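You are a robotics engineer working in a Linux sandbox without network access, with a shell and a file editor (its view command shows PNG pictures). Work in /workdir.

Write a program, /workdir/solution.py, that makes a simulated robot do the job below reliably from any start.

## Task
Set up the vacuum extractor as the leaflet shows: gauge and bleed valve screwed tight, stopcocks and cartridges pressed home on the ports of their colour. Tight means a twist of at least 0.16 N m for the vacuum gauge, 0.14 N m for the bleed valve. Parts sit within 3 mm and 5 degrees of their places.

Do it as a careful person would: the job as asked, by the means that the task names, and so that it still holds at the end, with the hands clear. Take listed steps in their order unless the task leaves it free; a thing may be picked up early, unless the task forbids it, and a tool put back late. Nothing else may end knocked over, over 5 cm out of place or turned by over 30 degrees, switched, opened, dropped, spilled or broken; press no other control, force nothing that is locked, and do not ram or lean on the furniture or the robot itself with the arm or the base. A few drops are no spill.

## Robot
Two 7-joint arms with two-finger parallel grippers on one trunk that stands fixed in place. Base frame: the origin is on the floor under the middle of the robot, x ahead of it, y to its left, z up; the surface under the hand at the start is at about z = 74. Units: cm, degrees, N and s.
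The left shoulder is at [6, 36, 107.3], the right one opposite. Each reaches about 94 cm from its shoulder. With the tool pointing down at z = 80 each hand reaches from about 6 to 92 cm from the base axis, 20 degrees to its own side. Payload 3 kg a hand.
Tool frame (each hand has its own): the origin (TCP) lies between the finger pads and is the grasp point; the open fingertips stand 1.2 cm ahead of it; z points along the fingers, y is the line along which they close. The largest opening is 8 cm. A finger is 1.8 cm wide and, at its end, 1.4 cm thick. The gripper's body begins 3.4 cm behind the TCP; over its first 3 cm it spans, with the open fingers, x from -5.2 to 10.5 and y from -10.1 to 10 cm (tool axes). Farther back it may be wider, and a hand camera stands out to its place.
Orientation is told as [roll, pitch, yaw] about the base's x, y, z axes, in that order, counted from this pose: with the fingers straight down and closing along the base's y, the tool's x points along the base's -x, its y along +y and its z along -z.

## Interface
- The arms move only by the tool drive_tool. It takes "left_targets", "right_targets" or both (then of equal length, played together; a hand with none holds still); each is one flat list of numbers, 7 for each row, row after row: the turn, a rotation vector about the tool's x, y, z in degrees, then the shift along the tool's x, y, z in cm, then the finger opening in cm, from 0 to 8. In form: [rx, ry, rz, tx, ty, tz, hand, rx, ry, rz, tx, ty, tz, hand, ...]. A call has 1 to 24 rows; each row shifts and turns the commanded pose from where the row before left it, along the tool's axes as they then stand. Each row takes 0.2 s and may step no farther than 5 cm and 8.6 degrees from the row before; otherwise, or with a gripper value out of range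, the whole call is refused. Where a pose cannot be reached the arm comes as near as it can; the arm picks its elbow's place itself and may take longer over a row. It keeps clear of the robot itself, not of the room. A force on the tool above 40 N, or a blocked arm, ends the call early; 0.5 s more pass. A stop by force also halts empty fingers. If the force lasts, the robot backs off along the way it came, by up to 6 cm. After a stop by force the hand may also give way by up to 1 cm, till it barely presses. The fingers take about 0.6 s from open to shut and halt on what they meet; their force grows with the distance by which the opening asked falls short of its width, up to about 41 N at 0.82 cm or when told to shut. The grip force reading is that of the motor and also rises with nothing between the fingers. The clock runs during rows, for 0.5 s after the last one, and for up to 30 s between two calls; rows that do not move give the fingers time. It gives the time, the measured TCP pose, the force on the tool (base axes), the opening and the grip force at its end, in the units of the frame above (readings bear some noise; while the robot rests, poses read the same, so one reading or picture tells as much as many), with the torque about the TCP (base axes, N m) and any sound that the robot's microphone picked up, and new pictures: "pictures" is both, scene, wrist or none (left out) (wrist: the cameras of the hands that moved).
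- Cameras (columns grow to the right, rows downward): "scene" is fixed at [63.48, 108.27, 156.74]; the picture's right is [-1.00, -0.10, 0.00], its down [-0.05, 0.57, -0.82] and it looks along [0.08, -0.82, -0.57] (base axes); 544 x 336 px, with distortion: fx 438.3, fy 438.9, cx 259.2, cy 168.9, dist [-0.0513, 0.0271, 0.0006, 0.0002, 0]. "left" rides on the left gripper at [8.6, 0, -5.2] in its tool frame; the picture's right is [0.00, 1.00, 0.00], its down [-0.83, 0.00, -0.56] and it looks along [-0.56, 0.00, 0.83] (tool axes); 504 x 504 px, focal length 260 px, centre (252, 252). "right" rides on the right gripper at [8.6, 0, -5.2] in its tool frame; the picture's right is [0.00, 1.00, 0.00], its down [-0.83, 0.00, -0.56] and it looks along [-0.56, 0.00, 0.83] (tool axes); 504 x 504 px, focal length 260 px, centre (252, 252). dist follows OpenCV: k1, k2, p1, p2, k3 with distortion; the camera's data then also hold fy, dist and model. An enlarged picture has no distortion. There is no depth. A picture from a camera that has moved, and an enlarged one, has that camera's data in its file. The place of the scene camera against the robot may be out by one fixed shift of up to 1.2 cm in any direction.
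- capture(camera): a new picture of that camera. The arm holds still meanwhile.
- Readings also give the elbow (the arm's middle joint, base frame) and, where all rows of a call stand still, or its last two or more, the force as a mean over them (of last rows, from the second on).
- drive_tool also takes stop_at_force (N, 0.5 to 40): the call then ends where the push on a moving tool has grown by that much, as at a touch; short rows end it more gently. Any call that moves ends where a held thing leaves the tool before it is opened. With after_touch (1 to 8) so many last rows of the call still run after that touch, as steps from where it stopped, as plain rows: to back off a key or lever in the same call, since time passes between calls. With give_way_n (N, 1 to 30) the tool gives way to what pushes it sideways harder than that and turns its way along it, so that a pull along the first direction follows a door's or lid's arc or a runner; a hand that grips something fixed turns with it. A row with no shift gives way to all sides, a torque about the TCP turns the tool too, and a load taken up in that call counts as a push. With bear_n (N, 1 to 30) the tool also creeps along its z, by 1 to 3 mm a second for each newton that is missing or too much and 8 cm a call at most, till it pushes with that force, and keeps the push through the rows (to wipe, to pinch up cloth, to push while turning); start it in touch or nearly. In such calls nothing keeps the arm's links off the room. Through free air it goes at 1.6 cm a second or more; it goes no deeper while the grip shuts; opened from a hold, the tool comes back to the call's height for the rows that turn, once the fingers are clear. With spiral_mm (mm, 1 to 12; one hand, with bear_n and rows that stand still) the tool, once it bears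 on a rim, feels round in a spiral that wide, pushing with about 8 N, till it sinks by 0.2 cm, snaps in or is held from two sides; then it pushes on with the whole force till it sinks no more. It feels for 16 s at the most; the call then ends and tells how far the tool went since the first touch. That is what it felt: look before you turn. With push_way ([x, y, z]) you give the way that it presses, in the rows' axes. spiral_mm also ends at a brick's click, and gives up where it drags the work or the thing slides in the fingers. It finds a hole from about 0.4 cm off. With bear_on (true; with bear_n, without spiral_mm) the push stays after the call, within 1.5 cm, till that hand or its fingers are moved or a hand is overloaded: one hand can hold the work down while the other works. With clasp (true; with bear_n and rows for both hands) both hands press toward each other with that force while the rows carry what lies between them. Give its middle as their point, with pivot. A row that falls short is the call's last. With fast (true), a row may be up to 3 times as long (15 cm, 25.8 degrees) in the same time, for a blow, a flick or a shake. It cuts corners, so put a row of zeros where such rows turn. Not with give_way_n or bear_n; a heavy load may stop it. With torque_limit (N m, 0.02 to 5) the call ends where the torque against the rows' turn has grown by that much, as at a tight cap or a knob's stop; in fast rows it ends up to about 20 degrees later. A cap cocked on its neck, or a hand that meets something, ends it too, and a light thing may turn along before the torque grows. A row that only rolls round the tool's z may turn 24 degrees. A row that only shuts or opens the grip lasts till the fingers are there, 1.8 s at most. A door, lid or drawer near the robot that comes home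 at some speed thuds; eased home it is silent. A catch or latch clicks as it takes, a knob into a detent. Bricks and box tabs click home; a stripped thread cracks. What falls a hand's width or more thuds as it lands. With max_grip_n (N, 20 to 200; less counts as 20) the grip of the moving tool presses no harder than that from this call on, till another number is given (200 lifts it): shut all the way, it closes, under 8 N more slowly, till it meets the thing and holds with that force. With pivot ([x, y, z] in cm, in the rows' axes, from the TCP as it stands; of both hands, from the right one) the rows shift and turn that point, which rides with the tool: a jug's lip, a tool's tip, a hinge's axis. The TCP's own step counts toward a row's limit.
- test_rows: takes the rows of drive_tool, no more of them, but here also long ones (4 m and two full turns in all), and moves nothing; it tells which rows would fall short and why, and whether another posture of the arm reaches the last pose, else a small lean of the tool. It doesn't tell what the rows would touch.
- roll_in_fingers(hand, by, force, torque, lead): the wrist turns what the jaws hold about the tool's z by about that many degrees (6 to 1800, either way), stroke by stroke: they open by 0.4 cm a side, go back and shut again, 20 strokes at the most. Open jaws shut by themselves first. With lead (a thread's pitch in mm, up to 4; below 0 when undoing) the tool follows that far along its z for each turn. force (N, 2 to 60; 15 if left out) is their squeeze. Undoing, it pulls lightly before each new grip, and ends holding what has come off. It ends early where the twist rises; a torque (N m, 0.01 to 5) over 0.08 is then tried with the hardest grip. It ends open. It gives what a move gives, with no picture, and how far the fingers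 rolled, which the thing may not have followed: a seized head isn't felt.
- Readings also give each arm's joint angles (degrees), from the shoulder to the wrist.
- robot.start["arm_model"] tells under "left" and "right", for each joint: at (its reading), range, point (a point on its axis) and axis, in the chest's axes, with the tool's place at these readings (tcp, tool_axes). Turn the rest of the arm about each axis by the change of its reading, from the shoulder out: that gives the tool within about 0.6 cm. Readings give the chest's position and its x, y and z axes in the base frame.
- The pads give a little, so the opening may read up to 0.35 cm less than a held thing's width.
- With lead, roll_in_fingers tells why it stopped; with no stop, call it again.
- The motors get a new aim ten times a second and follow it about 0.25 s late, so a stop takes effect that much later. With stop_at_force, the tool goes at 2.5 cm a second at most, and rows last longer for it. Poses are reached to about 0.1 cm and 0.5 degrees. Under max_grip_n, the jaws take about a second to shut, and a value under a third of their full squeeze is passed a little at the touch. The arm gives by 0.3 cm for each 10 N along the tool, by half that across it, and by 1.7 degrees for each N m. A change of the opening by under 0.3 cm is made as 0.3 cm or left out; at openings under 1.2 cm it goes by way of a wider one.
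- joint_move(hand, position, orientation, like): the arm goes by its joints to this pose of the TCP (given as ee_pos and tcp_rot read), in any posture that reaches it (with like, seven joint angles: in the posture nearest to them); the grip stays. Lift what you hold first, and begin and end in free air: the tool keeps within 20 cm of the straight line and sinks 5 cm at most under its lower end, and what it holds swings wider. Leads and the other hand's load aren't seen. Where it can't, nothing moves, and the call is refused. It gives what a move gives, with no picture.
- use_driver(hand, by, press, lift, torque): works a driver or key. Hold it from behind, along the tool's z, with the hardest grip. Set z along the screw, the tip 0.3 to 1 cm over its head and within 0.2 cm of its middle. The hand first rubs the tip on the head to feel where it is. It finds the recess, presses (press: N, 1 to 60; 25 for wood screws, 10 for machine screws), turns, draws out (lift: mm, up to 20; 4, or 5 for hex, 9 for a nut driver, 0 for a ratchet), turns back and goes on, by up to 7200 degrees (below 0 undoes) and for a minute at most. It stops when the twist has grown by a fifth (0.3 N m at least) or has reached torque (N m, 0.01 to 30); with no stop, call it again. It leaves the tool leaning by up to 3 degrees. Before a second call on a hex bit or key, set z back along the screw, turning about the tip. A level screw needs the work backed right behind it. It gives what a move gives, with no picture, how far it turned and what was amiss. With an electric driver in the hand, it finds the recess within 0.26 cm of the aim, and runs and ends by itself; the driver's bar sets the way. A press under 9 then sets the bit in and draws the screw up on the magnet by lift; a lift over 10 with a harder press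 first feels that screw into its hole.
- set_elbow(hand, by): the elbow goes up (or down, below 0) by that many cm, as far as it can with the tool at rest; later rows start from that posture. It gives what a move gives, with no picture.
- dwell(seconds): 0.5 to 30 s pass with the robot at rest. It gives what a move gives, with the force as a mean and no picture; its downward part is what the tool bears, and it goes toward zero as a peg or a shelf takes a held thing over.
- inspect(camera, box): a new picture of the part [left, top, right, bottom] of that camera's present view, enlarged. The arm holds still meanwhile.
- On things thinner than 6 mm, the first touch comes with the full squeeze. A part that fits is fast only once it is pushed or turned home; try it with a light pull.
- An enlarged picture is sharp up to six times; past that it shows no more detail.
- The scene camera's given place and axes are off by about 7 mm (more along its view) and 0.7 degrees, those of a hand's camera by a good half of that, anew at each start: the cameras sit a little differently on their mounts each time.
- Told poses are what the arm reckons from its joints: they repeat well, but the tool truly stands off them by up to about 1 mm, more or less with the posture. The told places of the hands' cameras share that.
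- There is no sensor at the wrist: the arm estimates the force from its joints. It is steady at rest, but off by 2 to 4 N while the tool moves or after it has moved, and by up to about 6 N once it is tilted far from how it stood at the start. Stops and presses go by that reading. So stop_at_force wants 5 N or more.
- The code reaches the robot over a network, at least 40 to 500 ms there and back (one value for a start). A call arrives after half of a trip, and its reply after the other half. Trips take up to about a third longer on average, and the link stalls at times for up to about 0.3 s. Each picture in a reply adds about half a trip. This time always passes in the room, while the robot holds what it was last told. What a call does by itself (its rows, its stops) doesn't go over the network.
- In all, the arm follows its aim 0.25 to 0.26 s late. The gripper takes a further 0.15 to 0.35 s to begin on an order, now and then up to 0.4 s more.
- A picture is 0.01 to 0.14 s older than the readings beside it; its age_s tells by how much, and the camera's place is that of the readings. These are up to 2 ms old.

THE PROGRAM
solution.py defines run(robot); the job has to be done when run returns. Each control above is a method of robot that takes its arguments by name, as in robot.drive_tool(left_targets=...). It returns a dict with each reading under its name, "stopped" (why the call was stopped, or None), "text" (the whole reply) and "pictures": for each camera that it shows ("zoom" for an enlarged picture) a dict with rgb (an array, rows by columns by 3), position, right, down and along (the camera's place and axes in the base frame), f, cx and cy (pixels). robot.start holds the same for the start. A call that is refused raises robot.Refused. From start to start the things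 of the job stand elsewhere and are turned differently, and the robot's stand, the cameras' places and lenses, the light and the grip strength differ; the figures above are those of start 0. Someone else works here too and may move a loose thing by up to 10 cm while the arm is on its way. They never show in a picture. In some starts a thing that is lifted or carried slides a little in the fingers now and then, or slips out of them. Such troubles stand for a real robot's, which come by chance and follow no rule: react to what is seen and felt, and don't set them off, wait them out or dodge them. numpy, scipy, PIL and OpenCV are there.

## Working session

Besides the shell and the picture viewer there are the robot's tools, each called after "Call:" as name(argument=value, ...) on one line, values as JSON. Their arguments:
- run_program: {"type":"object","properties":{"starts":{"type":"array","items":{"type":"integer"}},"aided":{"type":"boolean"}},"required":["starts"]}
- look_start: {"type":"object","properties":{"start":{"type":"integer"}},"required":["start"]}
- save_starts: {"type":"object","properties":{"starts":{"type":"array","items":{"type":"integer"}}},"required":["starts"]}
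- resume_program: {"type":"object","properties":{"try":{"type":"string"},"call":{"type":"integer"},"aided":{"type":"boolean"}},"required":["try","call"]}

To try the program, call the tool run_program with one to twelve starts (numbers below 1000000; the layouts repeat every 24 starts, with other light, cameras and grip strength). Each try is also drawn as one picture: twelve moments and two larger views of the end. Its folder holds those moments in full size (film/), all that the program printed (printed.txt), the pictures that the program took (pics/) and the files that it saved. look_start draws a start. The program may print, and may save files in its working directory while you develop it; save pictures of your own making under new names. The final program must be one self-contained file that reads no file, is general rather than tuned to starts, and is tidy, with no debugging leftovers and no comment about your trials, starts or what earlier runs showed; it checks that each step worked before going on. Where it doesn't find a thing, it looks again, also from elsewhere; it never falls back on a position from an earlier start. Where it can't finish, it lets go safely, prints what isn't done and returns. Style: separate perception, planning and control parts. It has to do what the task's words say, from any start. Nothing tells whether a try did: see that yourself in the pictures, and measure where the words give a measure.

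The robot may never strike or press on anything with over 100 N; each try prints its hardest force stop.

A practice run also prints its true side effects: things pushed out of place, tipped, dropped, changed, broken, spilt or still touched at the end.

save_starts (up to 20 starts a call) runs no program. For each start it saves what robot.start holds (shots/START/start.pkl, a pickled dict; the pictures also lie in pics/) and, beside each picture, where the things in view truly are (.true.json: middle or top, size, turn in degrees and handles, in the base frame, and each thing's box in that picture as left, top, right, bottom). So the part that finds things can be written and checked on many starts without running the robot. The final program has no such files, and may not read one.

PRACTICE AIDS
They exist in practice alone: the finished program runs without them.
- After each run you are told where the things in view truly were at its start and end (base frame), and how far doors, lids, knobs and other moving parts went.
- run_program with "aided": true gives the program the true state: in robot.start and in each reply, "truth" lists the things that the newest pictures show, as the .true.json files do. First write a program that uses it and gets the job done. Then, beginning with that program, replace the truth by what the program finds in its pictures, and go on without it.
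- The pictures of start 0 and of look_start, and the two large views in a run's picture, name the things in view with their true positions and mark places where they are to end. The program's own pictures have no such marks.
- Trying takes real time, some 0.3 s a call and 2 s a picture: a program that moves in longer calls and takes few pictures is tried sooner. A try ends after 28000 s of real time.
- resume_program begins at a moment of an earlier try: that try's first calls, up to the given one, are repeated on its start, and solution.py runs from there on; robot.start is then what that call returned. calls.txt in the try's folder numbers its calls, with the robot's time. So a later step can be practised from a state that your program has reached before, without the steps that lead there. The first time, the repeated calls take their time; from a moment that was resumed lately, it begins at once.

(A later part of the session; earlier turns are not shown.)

```bash
cd /workdir && ls -la . src tmp | head -120 && wc -l src/*.py && cat src/1_geometry.py
```

```text
.:
total 252
drwxr-xr-x  8 agent agent  4096 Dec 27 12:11 .
drwxr-xr-x 22 root  root   4096 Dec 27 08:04 ..
-rw-r--r--  1 agent agent 12612 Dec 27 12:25 _e.py
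-rw-r--r--  1 agent agent   749 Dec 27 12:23 _t.py
-rw-r--r--  1 agent agent   575 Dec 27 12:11 _v.py
-rw-r--r--  1 agent agent  1193 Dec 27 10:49 body.py
-rw-r--r--  1 agent agent  1029 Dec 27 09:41 dev.py
-rw-r--r--  1 agent agent  4763 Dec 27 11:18 devtail.py
-rwxr-xr-x  1 agent agent    99 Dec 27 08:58 exp.sh
-rw-r--r--  1 agent agent  5983 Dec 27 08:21 fit0.py
-rw-r--r--  1 agent agent  2446 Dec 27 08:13 lib0.py
-rw-r--r--  1 agent agent  2292 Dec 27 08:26 m_all.py
-rw-r--r--  1 agent agent  3423 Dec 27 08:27 m_all2.py
-rw-r--r--  1 agent agent   919 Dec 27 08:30 m_hand.py
-rw-r--r--  1 agent agent  1410 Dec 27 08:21 m_lid.py
-rw-r--r--  1 agent agent  1069 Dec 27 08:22 m_rack.py
-rw-r--r--  1 agent agent  1184 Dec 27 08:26 m_side.py
-rw-r--r--  1 agent agent   765 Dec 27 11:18 pick.py
drwxr-xr-x  2 agent agent  4096 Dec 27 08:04 pics
-rw-r--r--  1 agent agent  5038 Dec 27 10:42 refine.py
drwxr-xr-x 48 agent agent  4096 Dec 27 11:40 runs
drwxr-xr-x 26 agent agent  4096 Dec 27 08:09 shots
-rw-r--r--  1 agent agent   735 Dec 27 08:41 show.py
-rw-r--r--  1 agent agent 69469 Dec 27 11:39 solution.py
drwxr-xr-x  2 agent agent  4096 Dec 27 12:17 src
-rw-r--r--  1 agent agent    77 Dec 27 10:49 st2py.py
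drwxr-xr-x  3 agent agent  4096 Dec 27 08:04 start0
-rw-r--r--  1 agent agent   359 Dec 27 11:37 sub.py
-rw-r--r--  1 agent agent  1077 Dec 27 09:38 t1.py
-rw-r--r--  1 agent agent  3665 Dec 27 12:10 t_find.py
-rw-r--r--  1 agent agent   583 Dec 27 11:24 t_held.py
-rw-r--r--  1 agent agent  1612 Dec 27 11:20 t_held2.py
-rw-r--r--  1 agent agent  2262 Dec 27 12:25 t_plan.py
-rw-r--r--  1 agent agent  2041 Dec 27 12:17 t_pose.py
-rw-r--r--  1 agent agent  1051 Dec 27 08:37 t_search.py
-rw-r--r--  1 agent agent   880 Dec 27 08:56 t_tank.py
drwxr-xr-x  3 agent agent  4096 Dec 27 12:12 tmp
-rw-r--r--  1 agent agent   805 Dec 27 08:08 tools_montage.py
-rw-r--r--  1 agent agent  1112 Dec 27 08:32 truth.py

src:
total 92
drwxr-xr-x 2 agent agent  4096 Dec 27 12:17 .
drwxr-xr-x 8 agent agent  4096 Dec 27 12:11 ..
-rw-r--r-- 1 agent agent 17266 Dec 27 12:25 1_geometry.py
-rw-r--r-- 1 agent agent 19619 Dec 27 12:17 2_perception.py
-rw-r--r-- 1 agent agent 16895 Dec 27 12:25 3_planning.py
-rw-r--r-- 1 agent agent  3861 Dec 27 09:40 4_control.py
-rw-r--r-- 1 agent agent 17144 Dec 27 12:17 5_job.py

tmp:
total 29808
drwxr-xr-x 3 agent agent     4096 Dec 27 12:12 .
drwxr-xr-x 8 agent agent     4096 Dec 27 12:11 ..
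-rw-r--r-- 1 agent agent    15364 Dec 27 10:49 5_job_old.py
-rw-r--r-- 1 agent agent  2341109 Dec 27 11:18 a.png
-rw-r--r-- 1 agent agent      994 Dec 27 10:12 a1.py
-rw-r--r-- 1 agent agent     1056 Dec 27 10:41 a2.py
-rw-r--r-- 1 agent agent      821 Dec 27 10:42 a3.py
-rw-r--r-- 1 agent agent     3505 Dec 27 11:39 b_drop.py
-rw-r--r-- 1 agent agent      868 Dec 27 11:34 b_rows.py
-rw-r--r-- 1 agent agent     8322 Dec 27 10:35 e1.py
-rw-r--r-- 1 agent agent      330 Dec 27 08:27 eye0.pkl
-rw-r--r-- 1 agent agent 22086724 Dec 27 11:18 held.pkl
-rw-r--r-- 1 agent agent   108833 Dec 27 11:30 heldres.pkl
-rw-r--r-- 1 agent agent      712 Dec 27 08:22 lidpar.pkl
-rw-r--r-- 1 agent agent      203 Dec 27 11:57 lsdrops.py
-rw-r--r-- 1 agent agent   561814 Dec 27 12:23 m.png
-rw-r--r-- 1 agent agent  2118502 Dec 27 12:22 m0.png
-rw-r--r-- 1 agent agent  2068630 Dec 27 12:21 m1.png
-rw-r--r-- 1 agent agent  1138350 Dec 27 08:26 m2.png
-rw-r--r-- 1 agent agent     3186 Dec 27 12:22 o0
-rw-r--r-- 1 agent agent     2967 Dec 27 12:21 o1
drwxr-xr-x 2 agent agent     4096 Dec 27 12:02 src_before_recovery
  420 src/1_geometry.py
  388 src/2_perception.py
  334 src/3_planning.py
   89 src/4_control.py
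  372 src/5_job.py
 1603 total
"""Sets up the vacuum extractor in the leaflet's order.

Steps: tank, rack, four tubes, lid, gauge and bleed valve, stopcocks, cartridges.
Sections: geometry, models, perception, planning, control, job.
Units are cm, degrees, N and N m; a pose is a 4 x 4 matrix in the base frame.
"""
import itertools
from collections import namedtuple
from contextlib import suppress
from functools import lru_cache

import cv2
import numpy as np
from scipy.spatial.transform import Rotation


class Trouble(Exception):
    """A step did not go as it should."""


class Moved(Trouble):
    """A thing has been found at another place, so what was planned for it no longer holds."""


# ======================================================================
# Geometry
# ======================================================================

def frame(x=0.0, y=0.0, z=0.0, yaw=0.0):
    pose = turn(0, 0, yaw)
    pose[:3, 3] = x, y, z
    return pose


def turn(rx, ry, rz):
    """The pose of a rotation vector."""
    pose = np.eye(4)
    pose[:3, :3] = Rotation.from_rotvec([rx, ry, rz], degrees=True).as_matrix()
    return pose


def rotvec(pose):
    return Rotation.from_matrix(pose[:3, :3]).as_rotvec(degrees=True)


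def inv(pose):
    return np.linalg.inv(pose)


def apply(pose, points):
    return np.asarray(points, float) @ pose[:3, :3].T + pose[:3, 3]


def moved(pose, shift):
    """The pose shifted along the base axes."""
    return frame(*shift) @ pose


def raised(pose, height):
    return moved(pose, (0, 0, height))


def yaw_of(pose):
    return bearing(pose[:, 0])


def tilt_of(pose):
    return float(np.degrees(np.arccos(np.clip(pose[2, 2], -1, 1))))


def upright(pose):
    return frame(*pose[:3, 3], yaw_of(pose))


def bearing(vector):
    return float(np.degrees(np.arctan2(vector[1], vector[0])))


def wrap(angle):
    return (angle + 180) % 360 - 180


def apart(a, b):
    """Distance and angle between two poses."""
    step = inv(a) @ b
    return float(np.linalg.norm(step[:3, 3])), float(np.linalg.norm(rotvec(step)))


FINGERS_DOWN = np.diag([-1.0, 1.0, -1.0, 1.0])


def tool_at(point, yaw=0.0, pitch=0.0):
    """A tool pose; with a pitch above 0 the fingers lean toward the camera's side."""
    return frame(*point, yaw) @ turn(0, pitch, 0) @ FINGERS_DOWN


# ======================================================================
# Models of the things
# ======================================================================

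class Shape:
    """A rigid thing in its own frame: the edges it shows and the room it takes."""

    def __init__(self):
        self.points = np.zeros((0, 3))
        self.tangents = np.zeros((0, 3))
        self.pillars = []
        self.bowls = []
        self.solids = []

    def _edge(self, points, tangents):
        self.points = np.vstack([self.points, points])
        self.tangents = np.vstack([self.tangents, tangents])
        return self

    def ring(self, x, y, z, radius, count=24):
        angle = np.linspace(0, 2 * np.pi, count, endpoint=False)
        cos, sin, zero = np.cos(angle), np.sin(angle), np.zeros(count)
        return self._edge(np.c_[x + radius * cos, y + radius * sin, z + zero], np.c_[-sin, cos, zero])

    def line(self, start, end, spacing=0.5):
        start, span = np.array(start, float), np.subtract(end, start)
        length = np.linalg.norm(span)
        count = max(2, round(length / spacing))
        share = (np.arange(count)[:, None] + 0.5) / count
        return self._edge(start + share * span, np.tile(span / length, (count, 1)))

    def rectangle(self, half_x, half_y, z, corner=0.2):
        for side in (-1, 1):
            self.line((corner - half_x, side * half_y, z), (half_x - corner, side * half_y, z))
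            self.line((side * half_x, corner - half_y, z), (side * half_x, half_y - corner, z), 0.35)
        return self

    def pillar(self, x, y, radius, z0, z1):
        """The outline of an upright cylinder, which depends on where it is seen from."""
        self.pillars.append((x, y, radius, z0, z1))
        return self

    def bowl(self, x, y, z, radius):
        """The outline of a ball's lower half."""
        self.bowls.append((x, y, z, radius))
        return self

    def cylinder(self, x, y, radius, z0, z1, opaque=True):
        self.solids.append((True, np.array([x, y, (z0 + z1) / 2]),
                            np.array([radius, radius, (z1 - z0) / 2]), opaque))
        return self

    def box(self, low, high, opaque=True):
        self.solids.append((False, np.add(low, high) / 2, np.abs(np.subtract(high, low)) / 2, opaque))
        return self

    def joined(self, parts):
        """A new shape: this one with upright parts, given as (shape, (x, y, z))."""
        whole = Shape()
        for shape, (x, y, z) in [(self, (0, 0, 0)), *parts]:
            whole._edge(shape.points + (x, y, z), shape.tangents)
            whole.pillars += [(px + x, py + y, r, z0 + z, z1 + z) for px, py, r, z0, z1 in shape.pillars]
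            whole.solids += [(kind, mid + (x, y, z), half, opaque) for kind, mid, half, opaque in shape.solids]
        return whole

    def edges(self, eye):
        """Points and tangents of the edges that the thing itself does not hide from the eye."""
        seen = Shape()._edge(self.points, self.tangents)
        for x, y, radius, z0, z1 in self.pillars:
            distance = np.hypot(eye[0] - x, eye[1] - y)
            if distance > 1.5 * radius:
                for angle in np.arctan2(eye[1] - y, eye[0] - x) + np.arccos(radius / distance) * np.array([-1, 1]):
                    px, py = x + radius * np.cos(angle), y + radius * np.sin(angle)
                    seen.line((px, py, z0), (px, py, z1), 0.15 if z1 - z0 < 3 else 0.3)
        for *middle, radius in self.bowls:
            facing = Rotation.align_vectors([eye - middle], [(0, 0, 1)])[0]
            rim = Shape().ring(0, 0, radius ** 2 / np.linalg.norm(eye - middle), radius, 32)
            points, tangents = facing.apply(rim.points), facing.apply(rim.tangents)
            seen._edge(middle + points[points[:, 2] < 0], tangents[points[:, 2] < 0])
        shown = ~self.hides(seen.points, eye, -0.03)
        return seen.points[shown], seen.tangents[shown]

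    def hides(self, points, eye, margin):
        """Which of the points lie behind the opaque solids, grown by the margin."""
        ray = eye - points
        ray[np.abs(ray) < 1e-9] = 1e-9
        hidden = np.zeros(len(points), bool)
        for is_round, middle, half, opaque in self.solids:
            if not opaque:
                continue
            start, size = points - middle, half + margin
            first, second = (-size - start) / ray, (size - start) / ray
            enter, leave = np.minimum(first, second).max(1), np.maximum(first, second).min(1)
            if is_round:
                a, b = (ray[:, :2] ** 2).sum(1), (ray[:, :2] * start[:, :2]).sum(1)
                root = np.sqrt(np.maximum(b * b - a * ((start[:, :2] ** 2).sum(1) - size[0] ** 2), 0))
                enter, leave = np.maximum(enter, (-b - root) / a), np.minimum(leave, (root - b) / a)
            hidden |= np.maximum(enter, 0) < np.minimum(leave, 1)
        return hidden

    @property
    def bounds(self):
        middles, halves = (np.array([solid[k] for solid in self.solids]) for k in (1, 2))
        return (middles - halves).min(0), (middles + halves).max(0)

    @property
    def height(self):
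        return self.bounds[1][2]

    @property
    def corners(self):
        return np.array(list(itertools.product(*zip(*self.bounds))))

    def distance(self, points):
        """The least distance of the points from the solids; below 0 inside them."""
        least = np.inf
        for is_round, middle, half, _ in self.solids:
            out = np.abs(points - middle) - half
            if is_round:
                out = np.c_[np.linalg.norm((points - middle)[:, :2], axis=1) - half[0], out[:, 2]]
            gap = np.linalg.norm(np.maximum(out, 0), axis=1) + np.minimum(out.max(1), 0)
            least = min(least, gap.min())
        return least

    def skin(self, spacing=0.5):
        """Points spread over the surface of the solids."""
        skin = []
        for is_round, middle, half, _ in self.solids:
            axes = [np.linspace(-h, h, int(np.ceil(2 * h / spacing)) + 1) for h in half]
            grid = np.stack(np.meshgrid(*axes), -1).reshape(-1, 3)
            grid = grid[np.isclose(np.abs(grid), half).any(1)]
            if is_round:
                grid[:, :2] /= np.maximum(np.linalg.norm(grid[:, :2], axis=1) / half[0], 1)[:, None]
            skin.append(middle + grid)
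        return np.vstack(skin)


BENCH = 74.0
# The free part of the bench lies between its front edge and the leaflet.
FRONT, BACK = 52.0, 94.0
# Where a hand's camera sits on its tool.
MOUNT = frame(8.6, 0, -5.2) @ turn(0, -34.1, 0) @ turn(0, 0, 90)
# Long things lie along their own x and face their own -y; z = 0 is their foot.
PORTS = (-6.6, -2.8, 2.8, 6.6)
BOSSES = {"gauge": -10.4, "valve": 10.4}
SLOTS = (-6.75, -2.25, 2.25, 6.75)
COLOURS = ("red", "yellow", "green", "blue")
TANK_RIM = 11.7
TANK_FLOOR = 1.0
RACK_BASE = 0.4
RACK_SHELF = 6.0
LID_UNDERSIDE = 2.4
LID_TOP = 3.4
SOCKET_TOP = 4.4
BOSS_TOP = 5.2
STOPCOCK_FOOT = 3.65
CARTRIDGE_FOOT = 6.25
STEM = 1.05
# The width of each thing where it is gripped, and the opening with which the fingers pass over it.
WIDTH = {"tank": 0.6, "rack": 1.4, "lid": 6.9, "tube": 1.6, "gauge": 4.0, "valve": 2.6, "stopcock": 1.2,
         "cartridge": 1.55}
OPENING = {"tank": 2.4, "rack": 2.5, "lid": 7.9, "tube": 2.5, "gauge": 5.0, "valve": 3.6, "stopcock": 2.1,
           "cartridge": 3.0}


def feet_shape():
    """The tank's feet, which show more sharply than its glass."""
    shape = Shape()
    for x, y in itertools.product((-10, 10), (-2.8, 2.8)):
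        shape.ring(x, y, 0.1, 0.795, 32)
    return shape


def tank_shape():
    shape = feet_shape().rectangle(12.15, 4.16, 11.57)
    for x, y in itertools.product((-1, 1), repeat=2):
        shape.line((12.1 * x, 4.1 * y, 0.5), (12.1 * x, 4.1 * y, 11), 1.0)
    for side in (-1, 1):
        shape.line((-3, -4.2, 2.25 + 0.67 * side), (3, -4.2, 2.25 + 0.67 * side), 0.4)
        shape.line((3 * side, -4.2, 1.6), (3 * side, -4.2, 2.9), 0.3)
        shape.box((-12.2, 3.6 * side, 0), (12.2, 4.2 * side, TANK_RIM), False)
        shape.box((11.6 * side, -4.2, 0), (12.2 * side, 4.2, TANK_RIM), False)
    return shape.box((-12.2, -4.2, 0), (12.2, 4.2, TANK_FLOOR), False)


def rack_shape():
    shape = Shape().rectangle(11.455, 3.47, 0.34, 0.6).box((-11.45, -3.47, 0), (11.45, 3.47, 0.34))
    for z in (1.79, RACK_SHELF):
        shape.rectangle(9.0, 1.6, z).box((-9, -1.6, z - 0.4), (9, 1.6, z))
        for x in PORTS:
            shape.ring(x, 0, z, 0.848)
    shape.ring(0, 0, 10.1, 0.55).pillar(0, 0, 0.7, 6.1, 9.9)
    return shape.cylinder(0, 0, 0.7, 0, 10.05)


def lid_shape():
    shape = Shape().rectangle(12.18, 4.195, 3.27).rectangle(12.18, 4.195, 2.55)
    shape.box((-12.18, -4.195, 2.55), (12.18, 4.195, 3.27))
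    for x in PORTS:
        shape.ring(x, 0, 3.43, 1.187, 40).ring(x, 0, SOCKET_TOP, 0.652)
        shape.cylinder(x, 0, 0.65, LID_TOP, SOCKET_TOP)
    for x in BOSSES.values():
        shape.ring(x, 0, BOSS_TOP, 1.095, 32).ring(x, 0, BOSS_TOP, 0.62).ring(x, 0, LID_TOP, 1.1, 32)
        shape.pillar(x, 0, 1.095, LID_TOP, BOSS_TOP).cylinder(x, 0, 1.095, LID_TOP - 0.1, BOSS_TOP)
    for x, y in itertools.product((-11.1, 11.1), (-3.15, 3.15)):
        shape.cylinder(x, y, 0.4, 0, LID_UNDERSIDE)
    return shape


def tube_shape():
    shape = Shape().ring(0, 0, 7.34, 0.82, 32).ring(0, 0, 8.94, 0.82, 32).ring(0, 0, 9.66, 0.8)
    shape.pillar(0, 0, 0.82, 7.34, 8.94).pillar(0, 0, 0.8, 0.8, 7.3).bowl(0, 0, 0.47, 0.8)
    return shape.cylinder(0, 0, 0.82, 7.34, 8.94).cylinder(0, 0, 0.8, 0, 9.7, False)


def gauge_shape():
    shape = Shape().ring(0, 0, 3.9, 1.8, 64).pillar(0, 0, 1.99, 1.9, 3.75).ring(0, 0, 1.85, 1.98, 48)
    shape.ring(0, 0, 1.8, 1.8, 48).ring(0, 0, 1.6, 0.8)
    shape.pillar(0, 0, 0.5, 0.2, STEM).ring(0, 0, 0.17, 0.5).ring(0, 0, 0, 0.38, 16)
    return shape.cylinder(0, 0, 1.99, 1.8, 3.85).cylinder(0, 0, 0.75, STEM, 1.8).cylinder(0, 0, 0.5, 0, STEM)


def valve_shape():
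    shape = Shape().ring(0, 0, 3.67, 1.22, 48).pillar(0, 0, 1.283, 2.15, 3.55).ring(0, 0, 2.13, 1.274, 32)
    shape.pillar(0, 0, 0.496, 0.2, STEM).ring(0, 0, 0.1, 0.5).ring(0, 0, 1.14, 0.8)
    return shape.cylinder(0, 0, 1.25, 2.05, 3.66).cylinder(0, 0, 0.8, STEM, 2.05).cylinder(0, 0, 0.49, 0, STEM)


def stopcock_shape():
    shape = Shape().ring(0, 0, 3.49, 0.622, 32).ring(0, 0, 3.49, 0.323, 16).ring(0, 0, 0.864, 0.622, 32)
    shape.pillar(0, 0, 0.62, 0.9, 3.4).ring(0, 0, 0.05, 0.177, 16).pillar(0, 0, 0.184, 0.1, 0.7)
    for side in (-1, 1):
        shape.line((0.163 * side, -1.38, 1.1), (0.163 * side, -1.38, 2.65), 0.2)
        shape.line((0.163 * side, -1.03, 2.1), (0.163 * side, -1.03, 2.65), 0.2)
        for z in (1.01, 2.72):
            shape.line((0.163 * side, -1.32, z), (0.163 * side, -1.07, z), 0.1)
    shape.cylinder(0, 0, 0.615, 0.8, 3.49).cylinder(0, 0, 0.18, 0, 0.8)
    return shape.box((-0.17, -1.38, 1.01), (0.17, -1.03, 2.72)).box((-0.28, -1.0, 1.35), (0.28, -0.5, 1.95))


def cartridge_shape():
    shape = Shape().ring(0, 0, 7.4, 1.046, 40).ring(0, 0, 7.4, 0.655).ring(0, 0, 7.21, 1.054, 32)
    shape.ring(0, 0, 4.82, 0.794, 32).ring(0, 0, 6.61, 0.804, 32).ring(0, 0, 1.17, 0.77).ring(0, 0, 0.06, 0.18, 16)
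    shape.pillar(0, 0, 0.794, 4.82, 6.6).pillar(0, 0, 0.77, 1.2, 4.8).pillar(0, 0, 0.185, 0.1, 0.7)
    return shape.cylinder(0, 0, 0.77, 1.1, 7.2).cylinder(0, 0, 1.045, 7.2, 7.4).cylinder(0, 0, 0.18, 0, 1.1)


def holder_shape(half_x, half_y, height):
    shape = Shape().rectangle(half_x, half_y, height).rectangle(half_x, half_y, 0.02)
    return shape.box((-half_x, -half_y, -0.5), (half_x, half_y, height))


def hand_shape(opening):
    """The gripper in its tool frame."""
    shape = Shape().box((-1.9, -10, -6), (1.9, 10, -3.45)).box((-2.6, -10.2, -12), (2.6, 10.2, -6))
    shape.box((-5.2, -1.7, -8.5), (-2.5, 1.7, -4.5)).box((6.9, -1.5, -8.5), (11.2, 1.5, -4.2), False)
    shape.cylinder(0, 0, 4.6, -24, -11, False)
    for side in (-1, 1):
        for half_x, inner, outer, z0, z1 in ((0.9, 0, 1.42, -0.6, 1.17), (0.95, 0.85, 1.75, -1.1, -0.6),
                                             (1.0, 1.1, 2.15, -1.7, -1.1), (1.05, 1.05, 2.55, -3.45, -1.7)):
            shape.box((-half_x, side * (opening / 2 + inner), z0), (half_x, side * (opening / 2 + outer), z1))
    return shape


SHAPES = {"tank": tank_shape(), "rack": rack_shape(), "lid": lid_shape(), "tube": tube_shape(),
          "gauge": gauge_shape(), "valve": valve_shape(), "stopcock": stopcock_shape(),
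          "cartridge": cartridge_shape(),
          "tube holder": holder_shape(8.8, 2.06, 3.42), "fitting holder": holder_shape(4.75, 1.75, 1.65),
          "stopcock holder": holder_shape(8.22, 1.48, 1.4), "cartridge holder": holder_shape(8.78, 2.03, 3.6)}

# What each holder is delivered with: kind, and the place of its foot.
STOCK = {"tube holder": [("tube", (x, 0, 0.5)) for x in SLOTS],
         "fitting holder": [("gauge", (-3, 0, 0.6)), ("valve", (3, 0, 0.6))],
         "stopcock holder": [("stopcock", (x, 0, 0.63)) for x in SLOTS],
         "cartridge holder": [("cartridge", (x, 0, 0.52)) for x in SLOTS]}
SLOT_RADIUS = {"tube holder": 0.87, "fitting holder": 0.55, "stopcock holder": 0.25, "cartridge holder": 0.83}


class Thing:
    """A thing with its place; it rides with its carrier (a thing or an arm), if it has one."""

    def __init__(self, kind, pose, carrier=None):
        self.kind, self.shape, self.colour = kind, SHAPES[kind], None
        self.carrier, self.local, self.load = None, pose, []
        # The carrier it came on, the grips that failed on it, and whether it is missing, or snapped or screwed fast.
        self.home, self.bad_holds, self.lost, self.fast = carrier, [], False, False
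        self.put(pose, carrier)

    def __str__(self):
        return f"{self.colour} {self.kind}" if self.colour else self.kind

    @property
    def pose(self):
        return self.local if self.carrier is None else self.carrier.pose @ self.local

    @pose.setter
    def pose(self, pose):
        self.local = pose if self.carrier is None else inv(self.carrier.pose) @ pose

    def put(self, pose, carrier):
        if self.carrier is not None:
            self.carrier.load.remove(self)
        if carrier is not None:
            carrier.load.append(self)
        self.carrier = carrier
        self.pose = pose

    def points(self, spacing=0.5):
        return apply(self.pose, self.shape.skin(spacing))

    @property
    def root(self):
        """The thing that stands on the bench and bears this one."""
        return self.carrier.root if isinstance(self.carrier, Thing) else self

    @property
    def family(self):
        """The thing and all that rides with it."""
        return [self] + [thing for part in self.load for thing in part.family]

    @property
    def whole(self):
        """The shape with all that rides with it."""
        return self.shape.joined([(part.whole, part.local[:3, 3]) for part in self.load])
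```

```bash
cd /workdir && cat src/2_perception.py
```

```text
# ======================================================================
# Perception
# ======================================================================

class View:
    """A picture with its camera, and the things known to stand in the way."""

    def __init__(self, picture, correction, screens=()):
        self.rgb = picture["rgb"]
        self.smooth = cv2.GaussianBlur(self.rgb.astype(np.float32), (0, 0), 0.8)
        self.told = camera_pose(picture)
        self.pose = self.told @ correction
        self.focal = picture["f"]
        self.centre = np.array([picture["cx"], picture["cy"]]) - 0.5
        self.size = np.array(self.rgb.shape[1::-1])
        self.screens = list(screens)
        self.fields = {}

    @property
    def eye(self):
        return self.pose[:3, 3]

    def project(self, points):
        local = (points - self.eye) @ self.pose[:3, :3]
        return self.centre + self.focal * local[..., :2] / np.maximum(local[..., 2:], 0.1)

    def normals(self, points, tangents):
        along = self.project(points + 0.01 * tangents) - self.project(points)
        along /= np.linalg.norm(along, axis=-1, keepdims=True) + 1e-12
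        return np.stack([-along[..., 1], along[..., 0]], -1)

    def scale(self, point):
        """Pixels per cm at a point."""
        return self.focal / max(1.0, (point - self.eye) @ self.pose[:3, 2])

    def shows(self, points):
        pixels = self.project(points)
        return ((pixels > 3) & (pixels < self.size - 4)).all(1) & ~hidden(points, self.eye, self.screens)

    def edges(self, shape, pose):
        """The edge points of a shape that show in this picture, with their tangents."""
        points, tangents = shape.edges(apply(inv(pose), self.eye))
        points, tangents = apply(pose, points), tangents @ pose[:3, :3].T
        shown = self.shows(points)
        return points[shown], tangents[shown]

    def field(self, blur=0.0):
        """Edge directions as doubled angles; the length saturates at 1 with the contrast."""
        if not self.fields:
            gx, gy = (cv2.Sobel(self.smooth, cv2.CV_32F, *order, scale=1 / 8) for order in ((1, 0), (0, 1)))
            field = np.dstack([(gx * gx - gy * gy).sum(2), (2 * gx * gy).sum(2)])
            power = np.linalg.norm(field, axis=2, keepdims=True)
            self.fields[0] = field / (power + max(6.0, 10 * float(np.median(power))))
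        blur = round(2 * blur) / 2
        if blur not in self.fields:
            self.fields[blur] = cv2.GaussianBlur(self.fields[0], (0, 0), blur)
        return self.fields[blur]

    def colours(self, points):
        """The colours at those of the points that show."""
        pixels = np.rint(self.project(points[self.shows(points)])).astype(int)
        return self.smooth[pixels[:, 1], pixels[:, 0]]


def hidden(points, eye, screens, margin=0.04):
    """Which of the points lie behind one of the screens, given as (shape, pose)."""
    behind = np.zeros(len(points), bool)
    for shape, pose in screens:
        back = inv(pose)
        behind |= shape.hides(apply(back, points), apply(back, eye), margin)
    return behind


def screens_of(things):
    return [(thing.shape, thing.pose) for thing in things]


def camera_pose(picture):
    pose = frame(*picture["position"])
    axes = np.column_stack([picture["right"], picture["down"], picture["along"]])
    pose[:3, :3] = Rotation.from_matrix(axes).as_matrix()
    return pose


def sweep(view, shape, pose, shifts, blur, most=160):
    """How well the picture's edges agree with the shape, for each shift of its pose."""
    points, tangents = view.edges(shape, pose)
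    if len(points) < 8:
        return np.zeros(len(shifts))
    some = np.unique(np.linspace(0, len(points) - 1, most).astype(int))
    points, tangents = points[some], tangents[some]
    axes = view.pose[:3, :3]
    local, offsets = np.float32((points - view.eye) @ axes), np.float32(shifts @ axes)
    zoom = np.float32(view.focal) / np.maximum(offsets[:, 2:] + local[:, 2], np.float32(0.1))
    u, v = ((offsets[:, k:k + 1] + local[:, k]) * zoom + np.float32(view.centre[k]) for k in (0, 1))
    seen = cv2.remap(view.field(blur), u, v, cv2.INTER_LINEAR).reshape(len(shifts), -1)
    return seen @ np.float32(doubled(view.normals(points, tangents))).ravel() / len(points)


def doubled(directions):
    return np.c_[directions[:, 0] ** 2 - directions[:, 1] ** 2, 2 * directions.prod(1)]


def candidates(views, shape, poses, spans, steps, count=1, axes=np.eye(3), alike=10):
    """Those of the poses, each shifted along the axes within the spans, that agree best with the pictures.

    Of neighbours that differ by less than the angle alike, only the best is given.
    """
    steps = np.broadcast_to(steps, len(spans))
    ranges = (np.arange(-limit, limit + 1) for limit in np.rint(spans / steps))
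    grid = np.stack(np.meshgrid(*ranges), -1).reshape(-1, len(spans))
    shifts = grid * steps @ axes[:len(spans)]
    blurs = [0.45 * steps[0] * view.scale(apply(poses[0], shape.points.mean(0))) for view in views]
    scores = np.array([sum(sweep(view, shape, pose, shifts, blur) for view, blur in zip(views, blurs))
                       for pose in poses])
    turns = Rotation.from_matrix(np.array(poses)[:, :3, :3])
    found = []
    for _ in range(count):
        row, column = np.unravel_index(scores.argmax(), scores.shape)
        found.append(moved(poses[row], shifts[column]))
        similar = np.degrees((turns[row].inv() * turns).magnitude()) <= alike
        scores[np.ix_(similar, np.linalg.norm(grid - grid[column], axis=1) < 2.5 + alike // 30)] = -np.inf
    return found


def spun(pose, angles):
    """The pose turned about the upright through its origin, by each of the angles."""
    return [frame(*pose[:3, 3], angle) @ frame(*-pose[:3, 3]) @ pose for angle in angles]


def tipped(pose, height, tilts, step, spins=(0,)):
    """The pose tipped to all sides by each tilt, about the point of its axis at that height, and spun."""
    pivot = frame(0, 0, height)
    return [pose @ pivot @ turn(tilt * np.cos(side), tilt * np.sin(side), 0) @ turn(0, 0, spin) @ inv(pivot)
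            for tilt in tilts for spin in spins
            for side in np.linspace(0, 2 * np.pi, max(1, round(360 * np.sin(np.radians(tilt)) / step)), False)]


def edge_offsets(view, pixels, normals, reach):
    """Where the picture's edge lies along each normal (pixels), and its contrast."""
    steps = np.arange(-reach - 1, reach + 1.01, 0.5)
    profile = 0
    for side in (-2, 0, 2):
        spots = pixels[:, None] + steps[:, None] * normals[:, None] + side * (normals[:, None, ::-1] * (-1, 1))
        profile = profile + cv2.remap(view.smooth, spots.astype(np.float32), None, cv2.INTER_CUBIC,
                                      borderMode=cv2.BORDER_REPLICATE) / 3
    slope = np.linalg.norm(profile[:, 2:] - profile[:, :-2], axis=2)
    before, middle, after, steps = slope[:, :-2], slope[:, 1:-1], slope[:, 2:], steps[2:-2]
    merit = np.where((middle >= before) & (middle > after), middle, 0) * np.exp(-(steps / reach) ** 2)
    best = (np.arange(len(pixels)), merit.argmax(1))
    bend = np.minimum(before[best] - 2 * middle[best] + after[best], -1e-6)
    offsets = steps[best[1]] + np.clip(0.25 * (before[best] - after[best]) / bend, -0.5, 0.5)
    return offsets, np.where(merit[best] > 0, middle[best], 0)


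def edge_equations(view, shape, pose, reach, frames):
    """Weighted linear equations for the small motions, in the frames, that lay the shape on the picture."""
    points, tangents = view.edges(shape, pose)
    if len(points) == 0:
        return np.zeros((0, 6 * len(frames))), np.zeros(0)
    normals = view.normals(points, tangents)
    offsets, contrast = edge_offsets(view, view.project(points), normals, reach)
    weight = np.sqrt(np.clip((contrast - 1.5) / 8, 0, 1) / (1 + (offsets / max(0.6, reach / 4)) ** 2))
    local = (points - view.eye) @ view.pose[:3, :3]
    pull = np.c_[normals, -(normals * local[:, :2]).sum(1) / local[:, 2]] * (view.focal / local[:, 2:])
    pull = pull @ view.pose[:3, :3].T
    columns = []
    for about in frames:
        columns += [pull @ about[:3, :3], np.cross(points - about[:3, 3], pull) @ about[:3, :3] * np.pi / 180]
    weight /= EDGE_NOISE
    return np.hstack(columns) * weight[:, None], offsets * weight


def twist(motion):
    return frame(*motion[:3]) @ turn(*motion[3:])


# The error of one edge point in pixels, allowing for neighbours that err alike.
EDGE_NOISE = 2.5
# How far a pose is trusted: along x, y, z and about x, y, z.
STANDING = (3, 3, 0.06, 0.1, 0.1, 20)
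LOOSE = (3, 3, 3, 30, 30, 30)


def fit(views, shape, guess, trust, slack=0.25, about=None):
    """The pose that lays the shape's edges on the pictures', from a guess that is off by up to the slack."""
    about = upright(guess) if about is None else about
    prior = np.diag(1 / np.array(trust, float))
    motion, pose = np.zeros(6), guess
    for share in (1, 1, 0.6, 0.6, 0.3, 0.3, 0.15, 0.1, 0, 0):
        blocks = [edge_equations(view, shape, pose, max(2.5, share * slack * view.scale(pose[:3, 3])),
                                 [about @ frame(*motion[:3])]) for view in views]
        matrix = np.vstack([block[0] for block in blocks] + [prior])
        wanted = np.concatenate([block[1] for block in blocks] + [-prior @ motion])
        motion = motion + np.linalg.lstsq(matrix, wanted, rcond=None)[0]
        pose = about @ twist(motion) @ inv(about) @ guess
    return pose


def agreement(views, shape, pose):
    """The share, roughly, of the shape's edges that the pictures bear out."""
    marks = []
    for view in views:
        points, tangents = view.edges(shape, pose)
        if len(points):
            seen = cv2.remap(view.field(), np.float32(view.project(points))[None], None, cv2.INTER_LINEAR)[0]
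            marks.append((seen * doubled(view.normals(points, tangents))).sum(1))
    count = sum(map(len, marks))
    return float(np.concatenate(marks).sum() / max(count, 30)) if count else 0.0


def standing(pose):
    return frame(*pose[:2, 3], BENCH, yaw_of(pose))


def best_fit(views, shape, guesses, trust, slack, about=None):
    """The agreement and the pose of the best fit; the first guess has the benefit of the doubt."""
    poses = [fit(views, shape, guess, trust, slack, about) for guess in guesses]
    marks = [agreement(views, shape, pose) for pose in poses]
    best = np.argmax(np.add(marks, 0.05 * (np.arange(len(marks)) == 0)))
    return marks[best], poses[best]


def fit_standing(view, shape, pose):
    """Agreement and pose of a thing that stands on the bench within about 2 cm of a pose."""
    pose = standing(pose)
    rough = candidates([view], shape, spun(pose, range(-5, 6)), (2, 2), 0.2)[0]
    return best_fit([view], shape, [pose, rough], STANDING, 0.25)


def fit_held(view, shape, pose, tool):
    """Agreement and pose of a part that may have slid and swung between the pads."""
    axes = (tool @ turn(0, -55, 0))[:3, [0, 2, 1]].T
    rocked = [tool @ turn(angle, 0, 0) @ inv(tool) @ pose for angle in (0, -1, 1, -2, 2)]
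    swung = [tool @ turn(0, angle, 0) @ inv(tool) @ pose for angle in np.arange(-15, 15.1, 1.5)]
    near = candidates([view], shape, rocked, (0.25, 0.2, 0.2), (0.05, 0.2, 0.04), 2, axes)
    far = candidates([view], shape, swung, (1.4, 1.4, 0.15), (0.08, 0.2, 0.05), 8, axes)
    return best_fit([view], shape, [*near, pose, *far], (0.3, 0.08, 0.3, 1, 3, 1.5), 0.15, tool)


def search_bench(view, shape, middle, spans):
    """Where on the bench a thing that faces the robot shows best: (agreement, pose), the best first."""
    found = []
    for rough in candidates([view], shape, spun(frame(*middle, BENCH), range(-170, -9, 4)), spans, 0.55, 12):
        near = candidates([view], shape, spun(rough, np.arange(-4, 4.1, 1.33)), (0.6, 0.6), 0.15)
        found.append(best_fit([view], shape, near, (3, 3, 0.2, 0.2, 0.2, 20), 0.3))
    return sorted(found, key=lambda entry: -entry[0])


def calibrate(groups, shape, poses):
    """The correction of a hand camera's mount, from groups of views of one standing thing.

    The views of a group differ only by a turn of the wrist. The poses are the thing's as each
    view shows it by the told mount. Gives the correction and the thing's pose.
    """
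    views = [view for group in groups for view in group]
    seen = [inv(view.told) @ pose for view, pose in zip(views, poses)]
    corners = np.array(list(itertools.product((-8, 8), (-3, 3), (0, 6))), float)
    start = frame(*np.mean([pose[:2, 3] for pose in poses], 0), BENCH, yaw_of(poses[0]))
    trust = np.r_[[0.6] * 3, [0.6] * 3, 5, 5, 0.01, 0.1, 0.1, 20, ([0.04] * 3 + [0.06] * 3) * len(groups)]
    values = np.zeros(len(trust))
    for reach in (None, None, 8, 5, 4, 3, 2.5, 2.5, 2.5):
        correction, pose = twist(values[:6]), start @ twist(values[6:12])
        matrix, wanted = [np.diag(1 / trust)], [-values / trust]
        for index, group in enumerate(groups):
            columns = np.r_[:12, 12 + 6 * index:18 + 6 * index]
            there = pose @ twist(values[columns[12:]])
            for view in group:
                view.pose = view.told @ correction
                frames = [view.pose, there, there]
                if reach is None:
                    shown = apply(view.pose @ seen[views.index(view)], corners)
                    block, error = point_equations(apply(there, corners), shown, frames)
                else:
                    block, error = edge_equations(view, shape, there, reach, frames)
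                rows = np.zeros((len(error), len(values)))
                rows[:, columns] = block * np.repeat([-1, 1, 1], 6)
                matrix.append(rows)
                wanted.append(error)
        values = values + np.linalg.lstsq(np.vstack(matrix), np.concatenate(wanted), rcond=None)[0]
    return twist(values[:6]), start @ twist(values[6:12])


def point_equations(points, targets, frames):
    """Linear equations for the small motions, in the frames, that bring points onto targets."""
    pull, spots = np.tile(np.eye(3), (len(points), 1)) / 0.15, np.repeat(points, 3, 0)
    columns = []
    for about in frames:
        columns += [pull @ about[:3, :3], np.cross(spots - about[:3, 3], pull) @ about[:3, :3] * np.pi / 180]
    return np.hstack(columns), (targets - points).ravel() / 0.15


HUES = {"red": 2, "yellow": 46, "green": 145, "blue": 225}


def hue_masks(rgb):
    """For each strong colour, the pixels that have it."""
    hue, saturation, value = cv2.split(cv2.cvtColor(np.float32(rgb) / 255, cv2.COLOR_RGB2HSV))
    return {name: (saturation > 0.36) & (value > 0.1) & (np.abs(wrap(hue - own)) < 25) for name, own in HUES.items()}


def colour_name(colours):
    """The name of the strong colour that most of the samples have, or None."""
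    if len(colours) == 0:
        return None
    votes = {name: mask.mean() for name, mask in hue_masks(colours[None]).items()}
    name = max(votes, key=votes.get)
    return name if votes[name] > 0.4 else None


def ring_colour(view, pose, x, z, radius):
    return colour_name(view.colours(apply(pose, Shape().ring(x, 0, z, radius).points)))


# For each small part: the height of its most telling patch, that patch's tones beside the part's colour,
# and the tilts in which the part comes to rest on the bench.
TELLTALE = {"tube": (8.15, ("white",), (90,)), "gauge": (2.4, ("white", "yellow"), (50, 90, 180)),
            "valve": (2.6, ("black",), (69, 180)), "stopcock": (2.3, (), (90, 180)), "cartridge": (5.7, (), (87,))}


def part_colour(view, part, pose):
    return ring_colour(view, pose, 0, *{"stopcock": (3.1, 0.5), "cartridge": (5.7, 0.7)}[part.kind])


def telltales(view, part, things, count):
    """Points where the picture has a lost part's tones and no known thing accounts for them; the likeliest first."""
    x, y = np.meshgrid(np.arange(FRONT + 1, BACK + 2, 0.25), np.arange(-60, 60, 0.25))
    points = np.dstack([x, y, np.full(x.shape, BENCH + 1)])
    pixels = np.float32(view.project(points))
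    rgb = cv2.remap(view.smooth, pixels, None, cv2.INTER_LINEAR, borderMode=cv2.BORDER_REPLICATE)
    grey = rgb.mean(2)
    around = cv2.medianBlur(np.uint8(grey), 61) + 1.0
    patch, ground = (cv2.morphologyEx(grey, cv2.MORPH_OPEN, np.ones((size, size), np.uint8)) for size in (4, 17))
    masks = {**hue_masks(rgb), "black": grey < 0.55 * around,
             "white": np.clip(3 * (patch / np.maximum(ground, around) - 1.08), 0, 1)}
    weight = np.max([masks[tone] for tone in TELLTALE[part.kind][1] or (part.colour,)], axis=0).astype(np.float32)
    weight *= ((pixels > 0) & (pixels < view.size - 1)).all(2)
    marked = weight > 0
    supports = [thing for thing in things if thing.kind in (*STOCK, "lid")]
    blind = view.screens[:1] + screens_of(thing for thing in things if thing not in supports)
    weight[marked] *= np.where(hidden(points[marked], view.eye, screens_of(supports), 0.2), 0.2, 1)
    weight[marked] *= ~hidden(points[marked], view.eye, blind, 0.35)
    weight = cv2.GaussianBlur(weight, (0, 0), 2.5) / (1 + (np.hypot(x - part.pose[0, 3], y - part.pose[1, 3]) / 25) ** 2)
    found = []
    while len(found) < count and weight.max() > 0.025:
        best = points[np.unravel_index(weight.argmax(), weight.shape)]
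        weight[np.linalg.norm(points - best, axis=2) < 3.5] = 0
        ray = np.linspace(best, view.eye, 60)
        found.append(ray[np.argmin(hidden(ray, view.eye, screens_of(supports), 0.0))])
    return found


def refine(views, shape, guesses, height, spins=(0,), axes=np.eye(3)):
    """Agreement and pose of the fit from each rough guess at a thing that may lie in any way."""
    for guess in guesses:
        near = candidates(views, shape, tipped(guess, height, (0, 4, 8), 4, spins), (0.2, 0.2, 0.4), (0.1, 0.1, 0.2),
                          1, axes)
        yield best_fit(views, shape, near, LOOSE, 0.25, guess @ frame(0, 0, height))


def fit_fallen(views, part, point, eye):
    """Agreements and poses of a small part whose telling patch lies on the line from the point to the eye."""
    height, _, rests = TELLTALE[part.kind]
    ray = (eye - point) / np.linalg.norm(eye - point)
    axes = Rotation.align_vectors([ray], [(0, 0, 1)])[0].as_matrix().T
    skin, span = part.shape.skin(), 2 if part.kind == "gauge" else 1
    spins, nearby = ((0, 90, 180, 270), (0, -30, 30)) if part.kind == "stopcock" else ((0,), (0,))
    guesses = []
    for tilts, step, depth, count in ((rests, 6, 0, 3), (range(0, 181, 15), 15, part.shape.height / 3, 6)):
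        poses = tipped(frame(*point) @ frame(0, 0, -height), height, tilts, step, spins)
        poses = [moved(pose, ray * (depth + (point[2] - 1 - apply(pose, skin)[:, 2].min()) / ray[2])) for pose in poses]
        guesses += candidates(views, part.shape, poses, (span, span, depth + 0.3), (0.2, 0.2, 0.3), count, axes, 20)
    return refine(views, part.shape, guesses, height, nearby, axes)


def fit_askew(views, shape, guess):
    """Agreements and poses of a long part that lies near the guess, perhaps on top of something."""
    poses = tipped(raised(guess, 2), 0, range(0, 25, 6), 6, range(-12, 13, 4))
    return refine(views, shape, [guess, *candidates(views, shape, poses, (3, 3, 2.5), 0.5, 4)], 0, (0, -2, 2))


def fit_perched(views, part, spot):
    """Agreement and pose of a part that stands at a spot, however it is turned there."""
    poses = spun(spot, range(0, 360, 8) if part.kind == "stopcock" else (0,))
    rough = candidates(views, part.shape, poses, (0.3, 0.3, 0.5), 0.1, 2)
    return best_fit(views, part.shape, [spot, *rough], (0.3, 0.3, 0.4, 2, 2, 10), 0.2)
```

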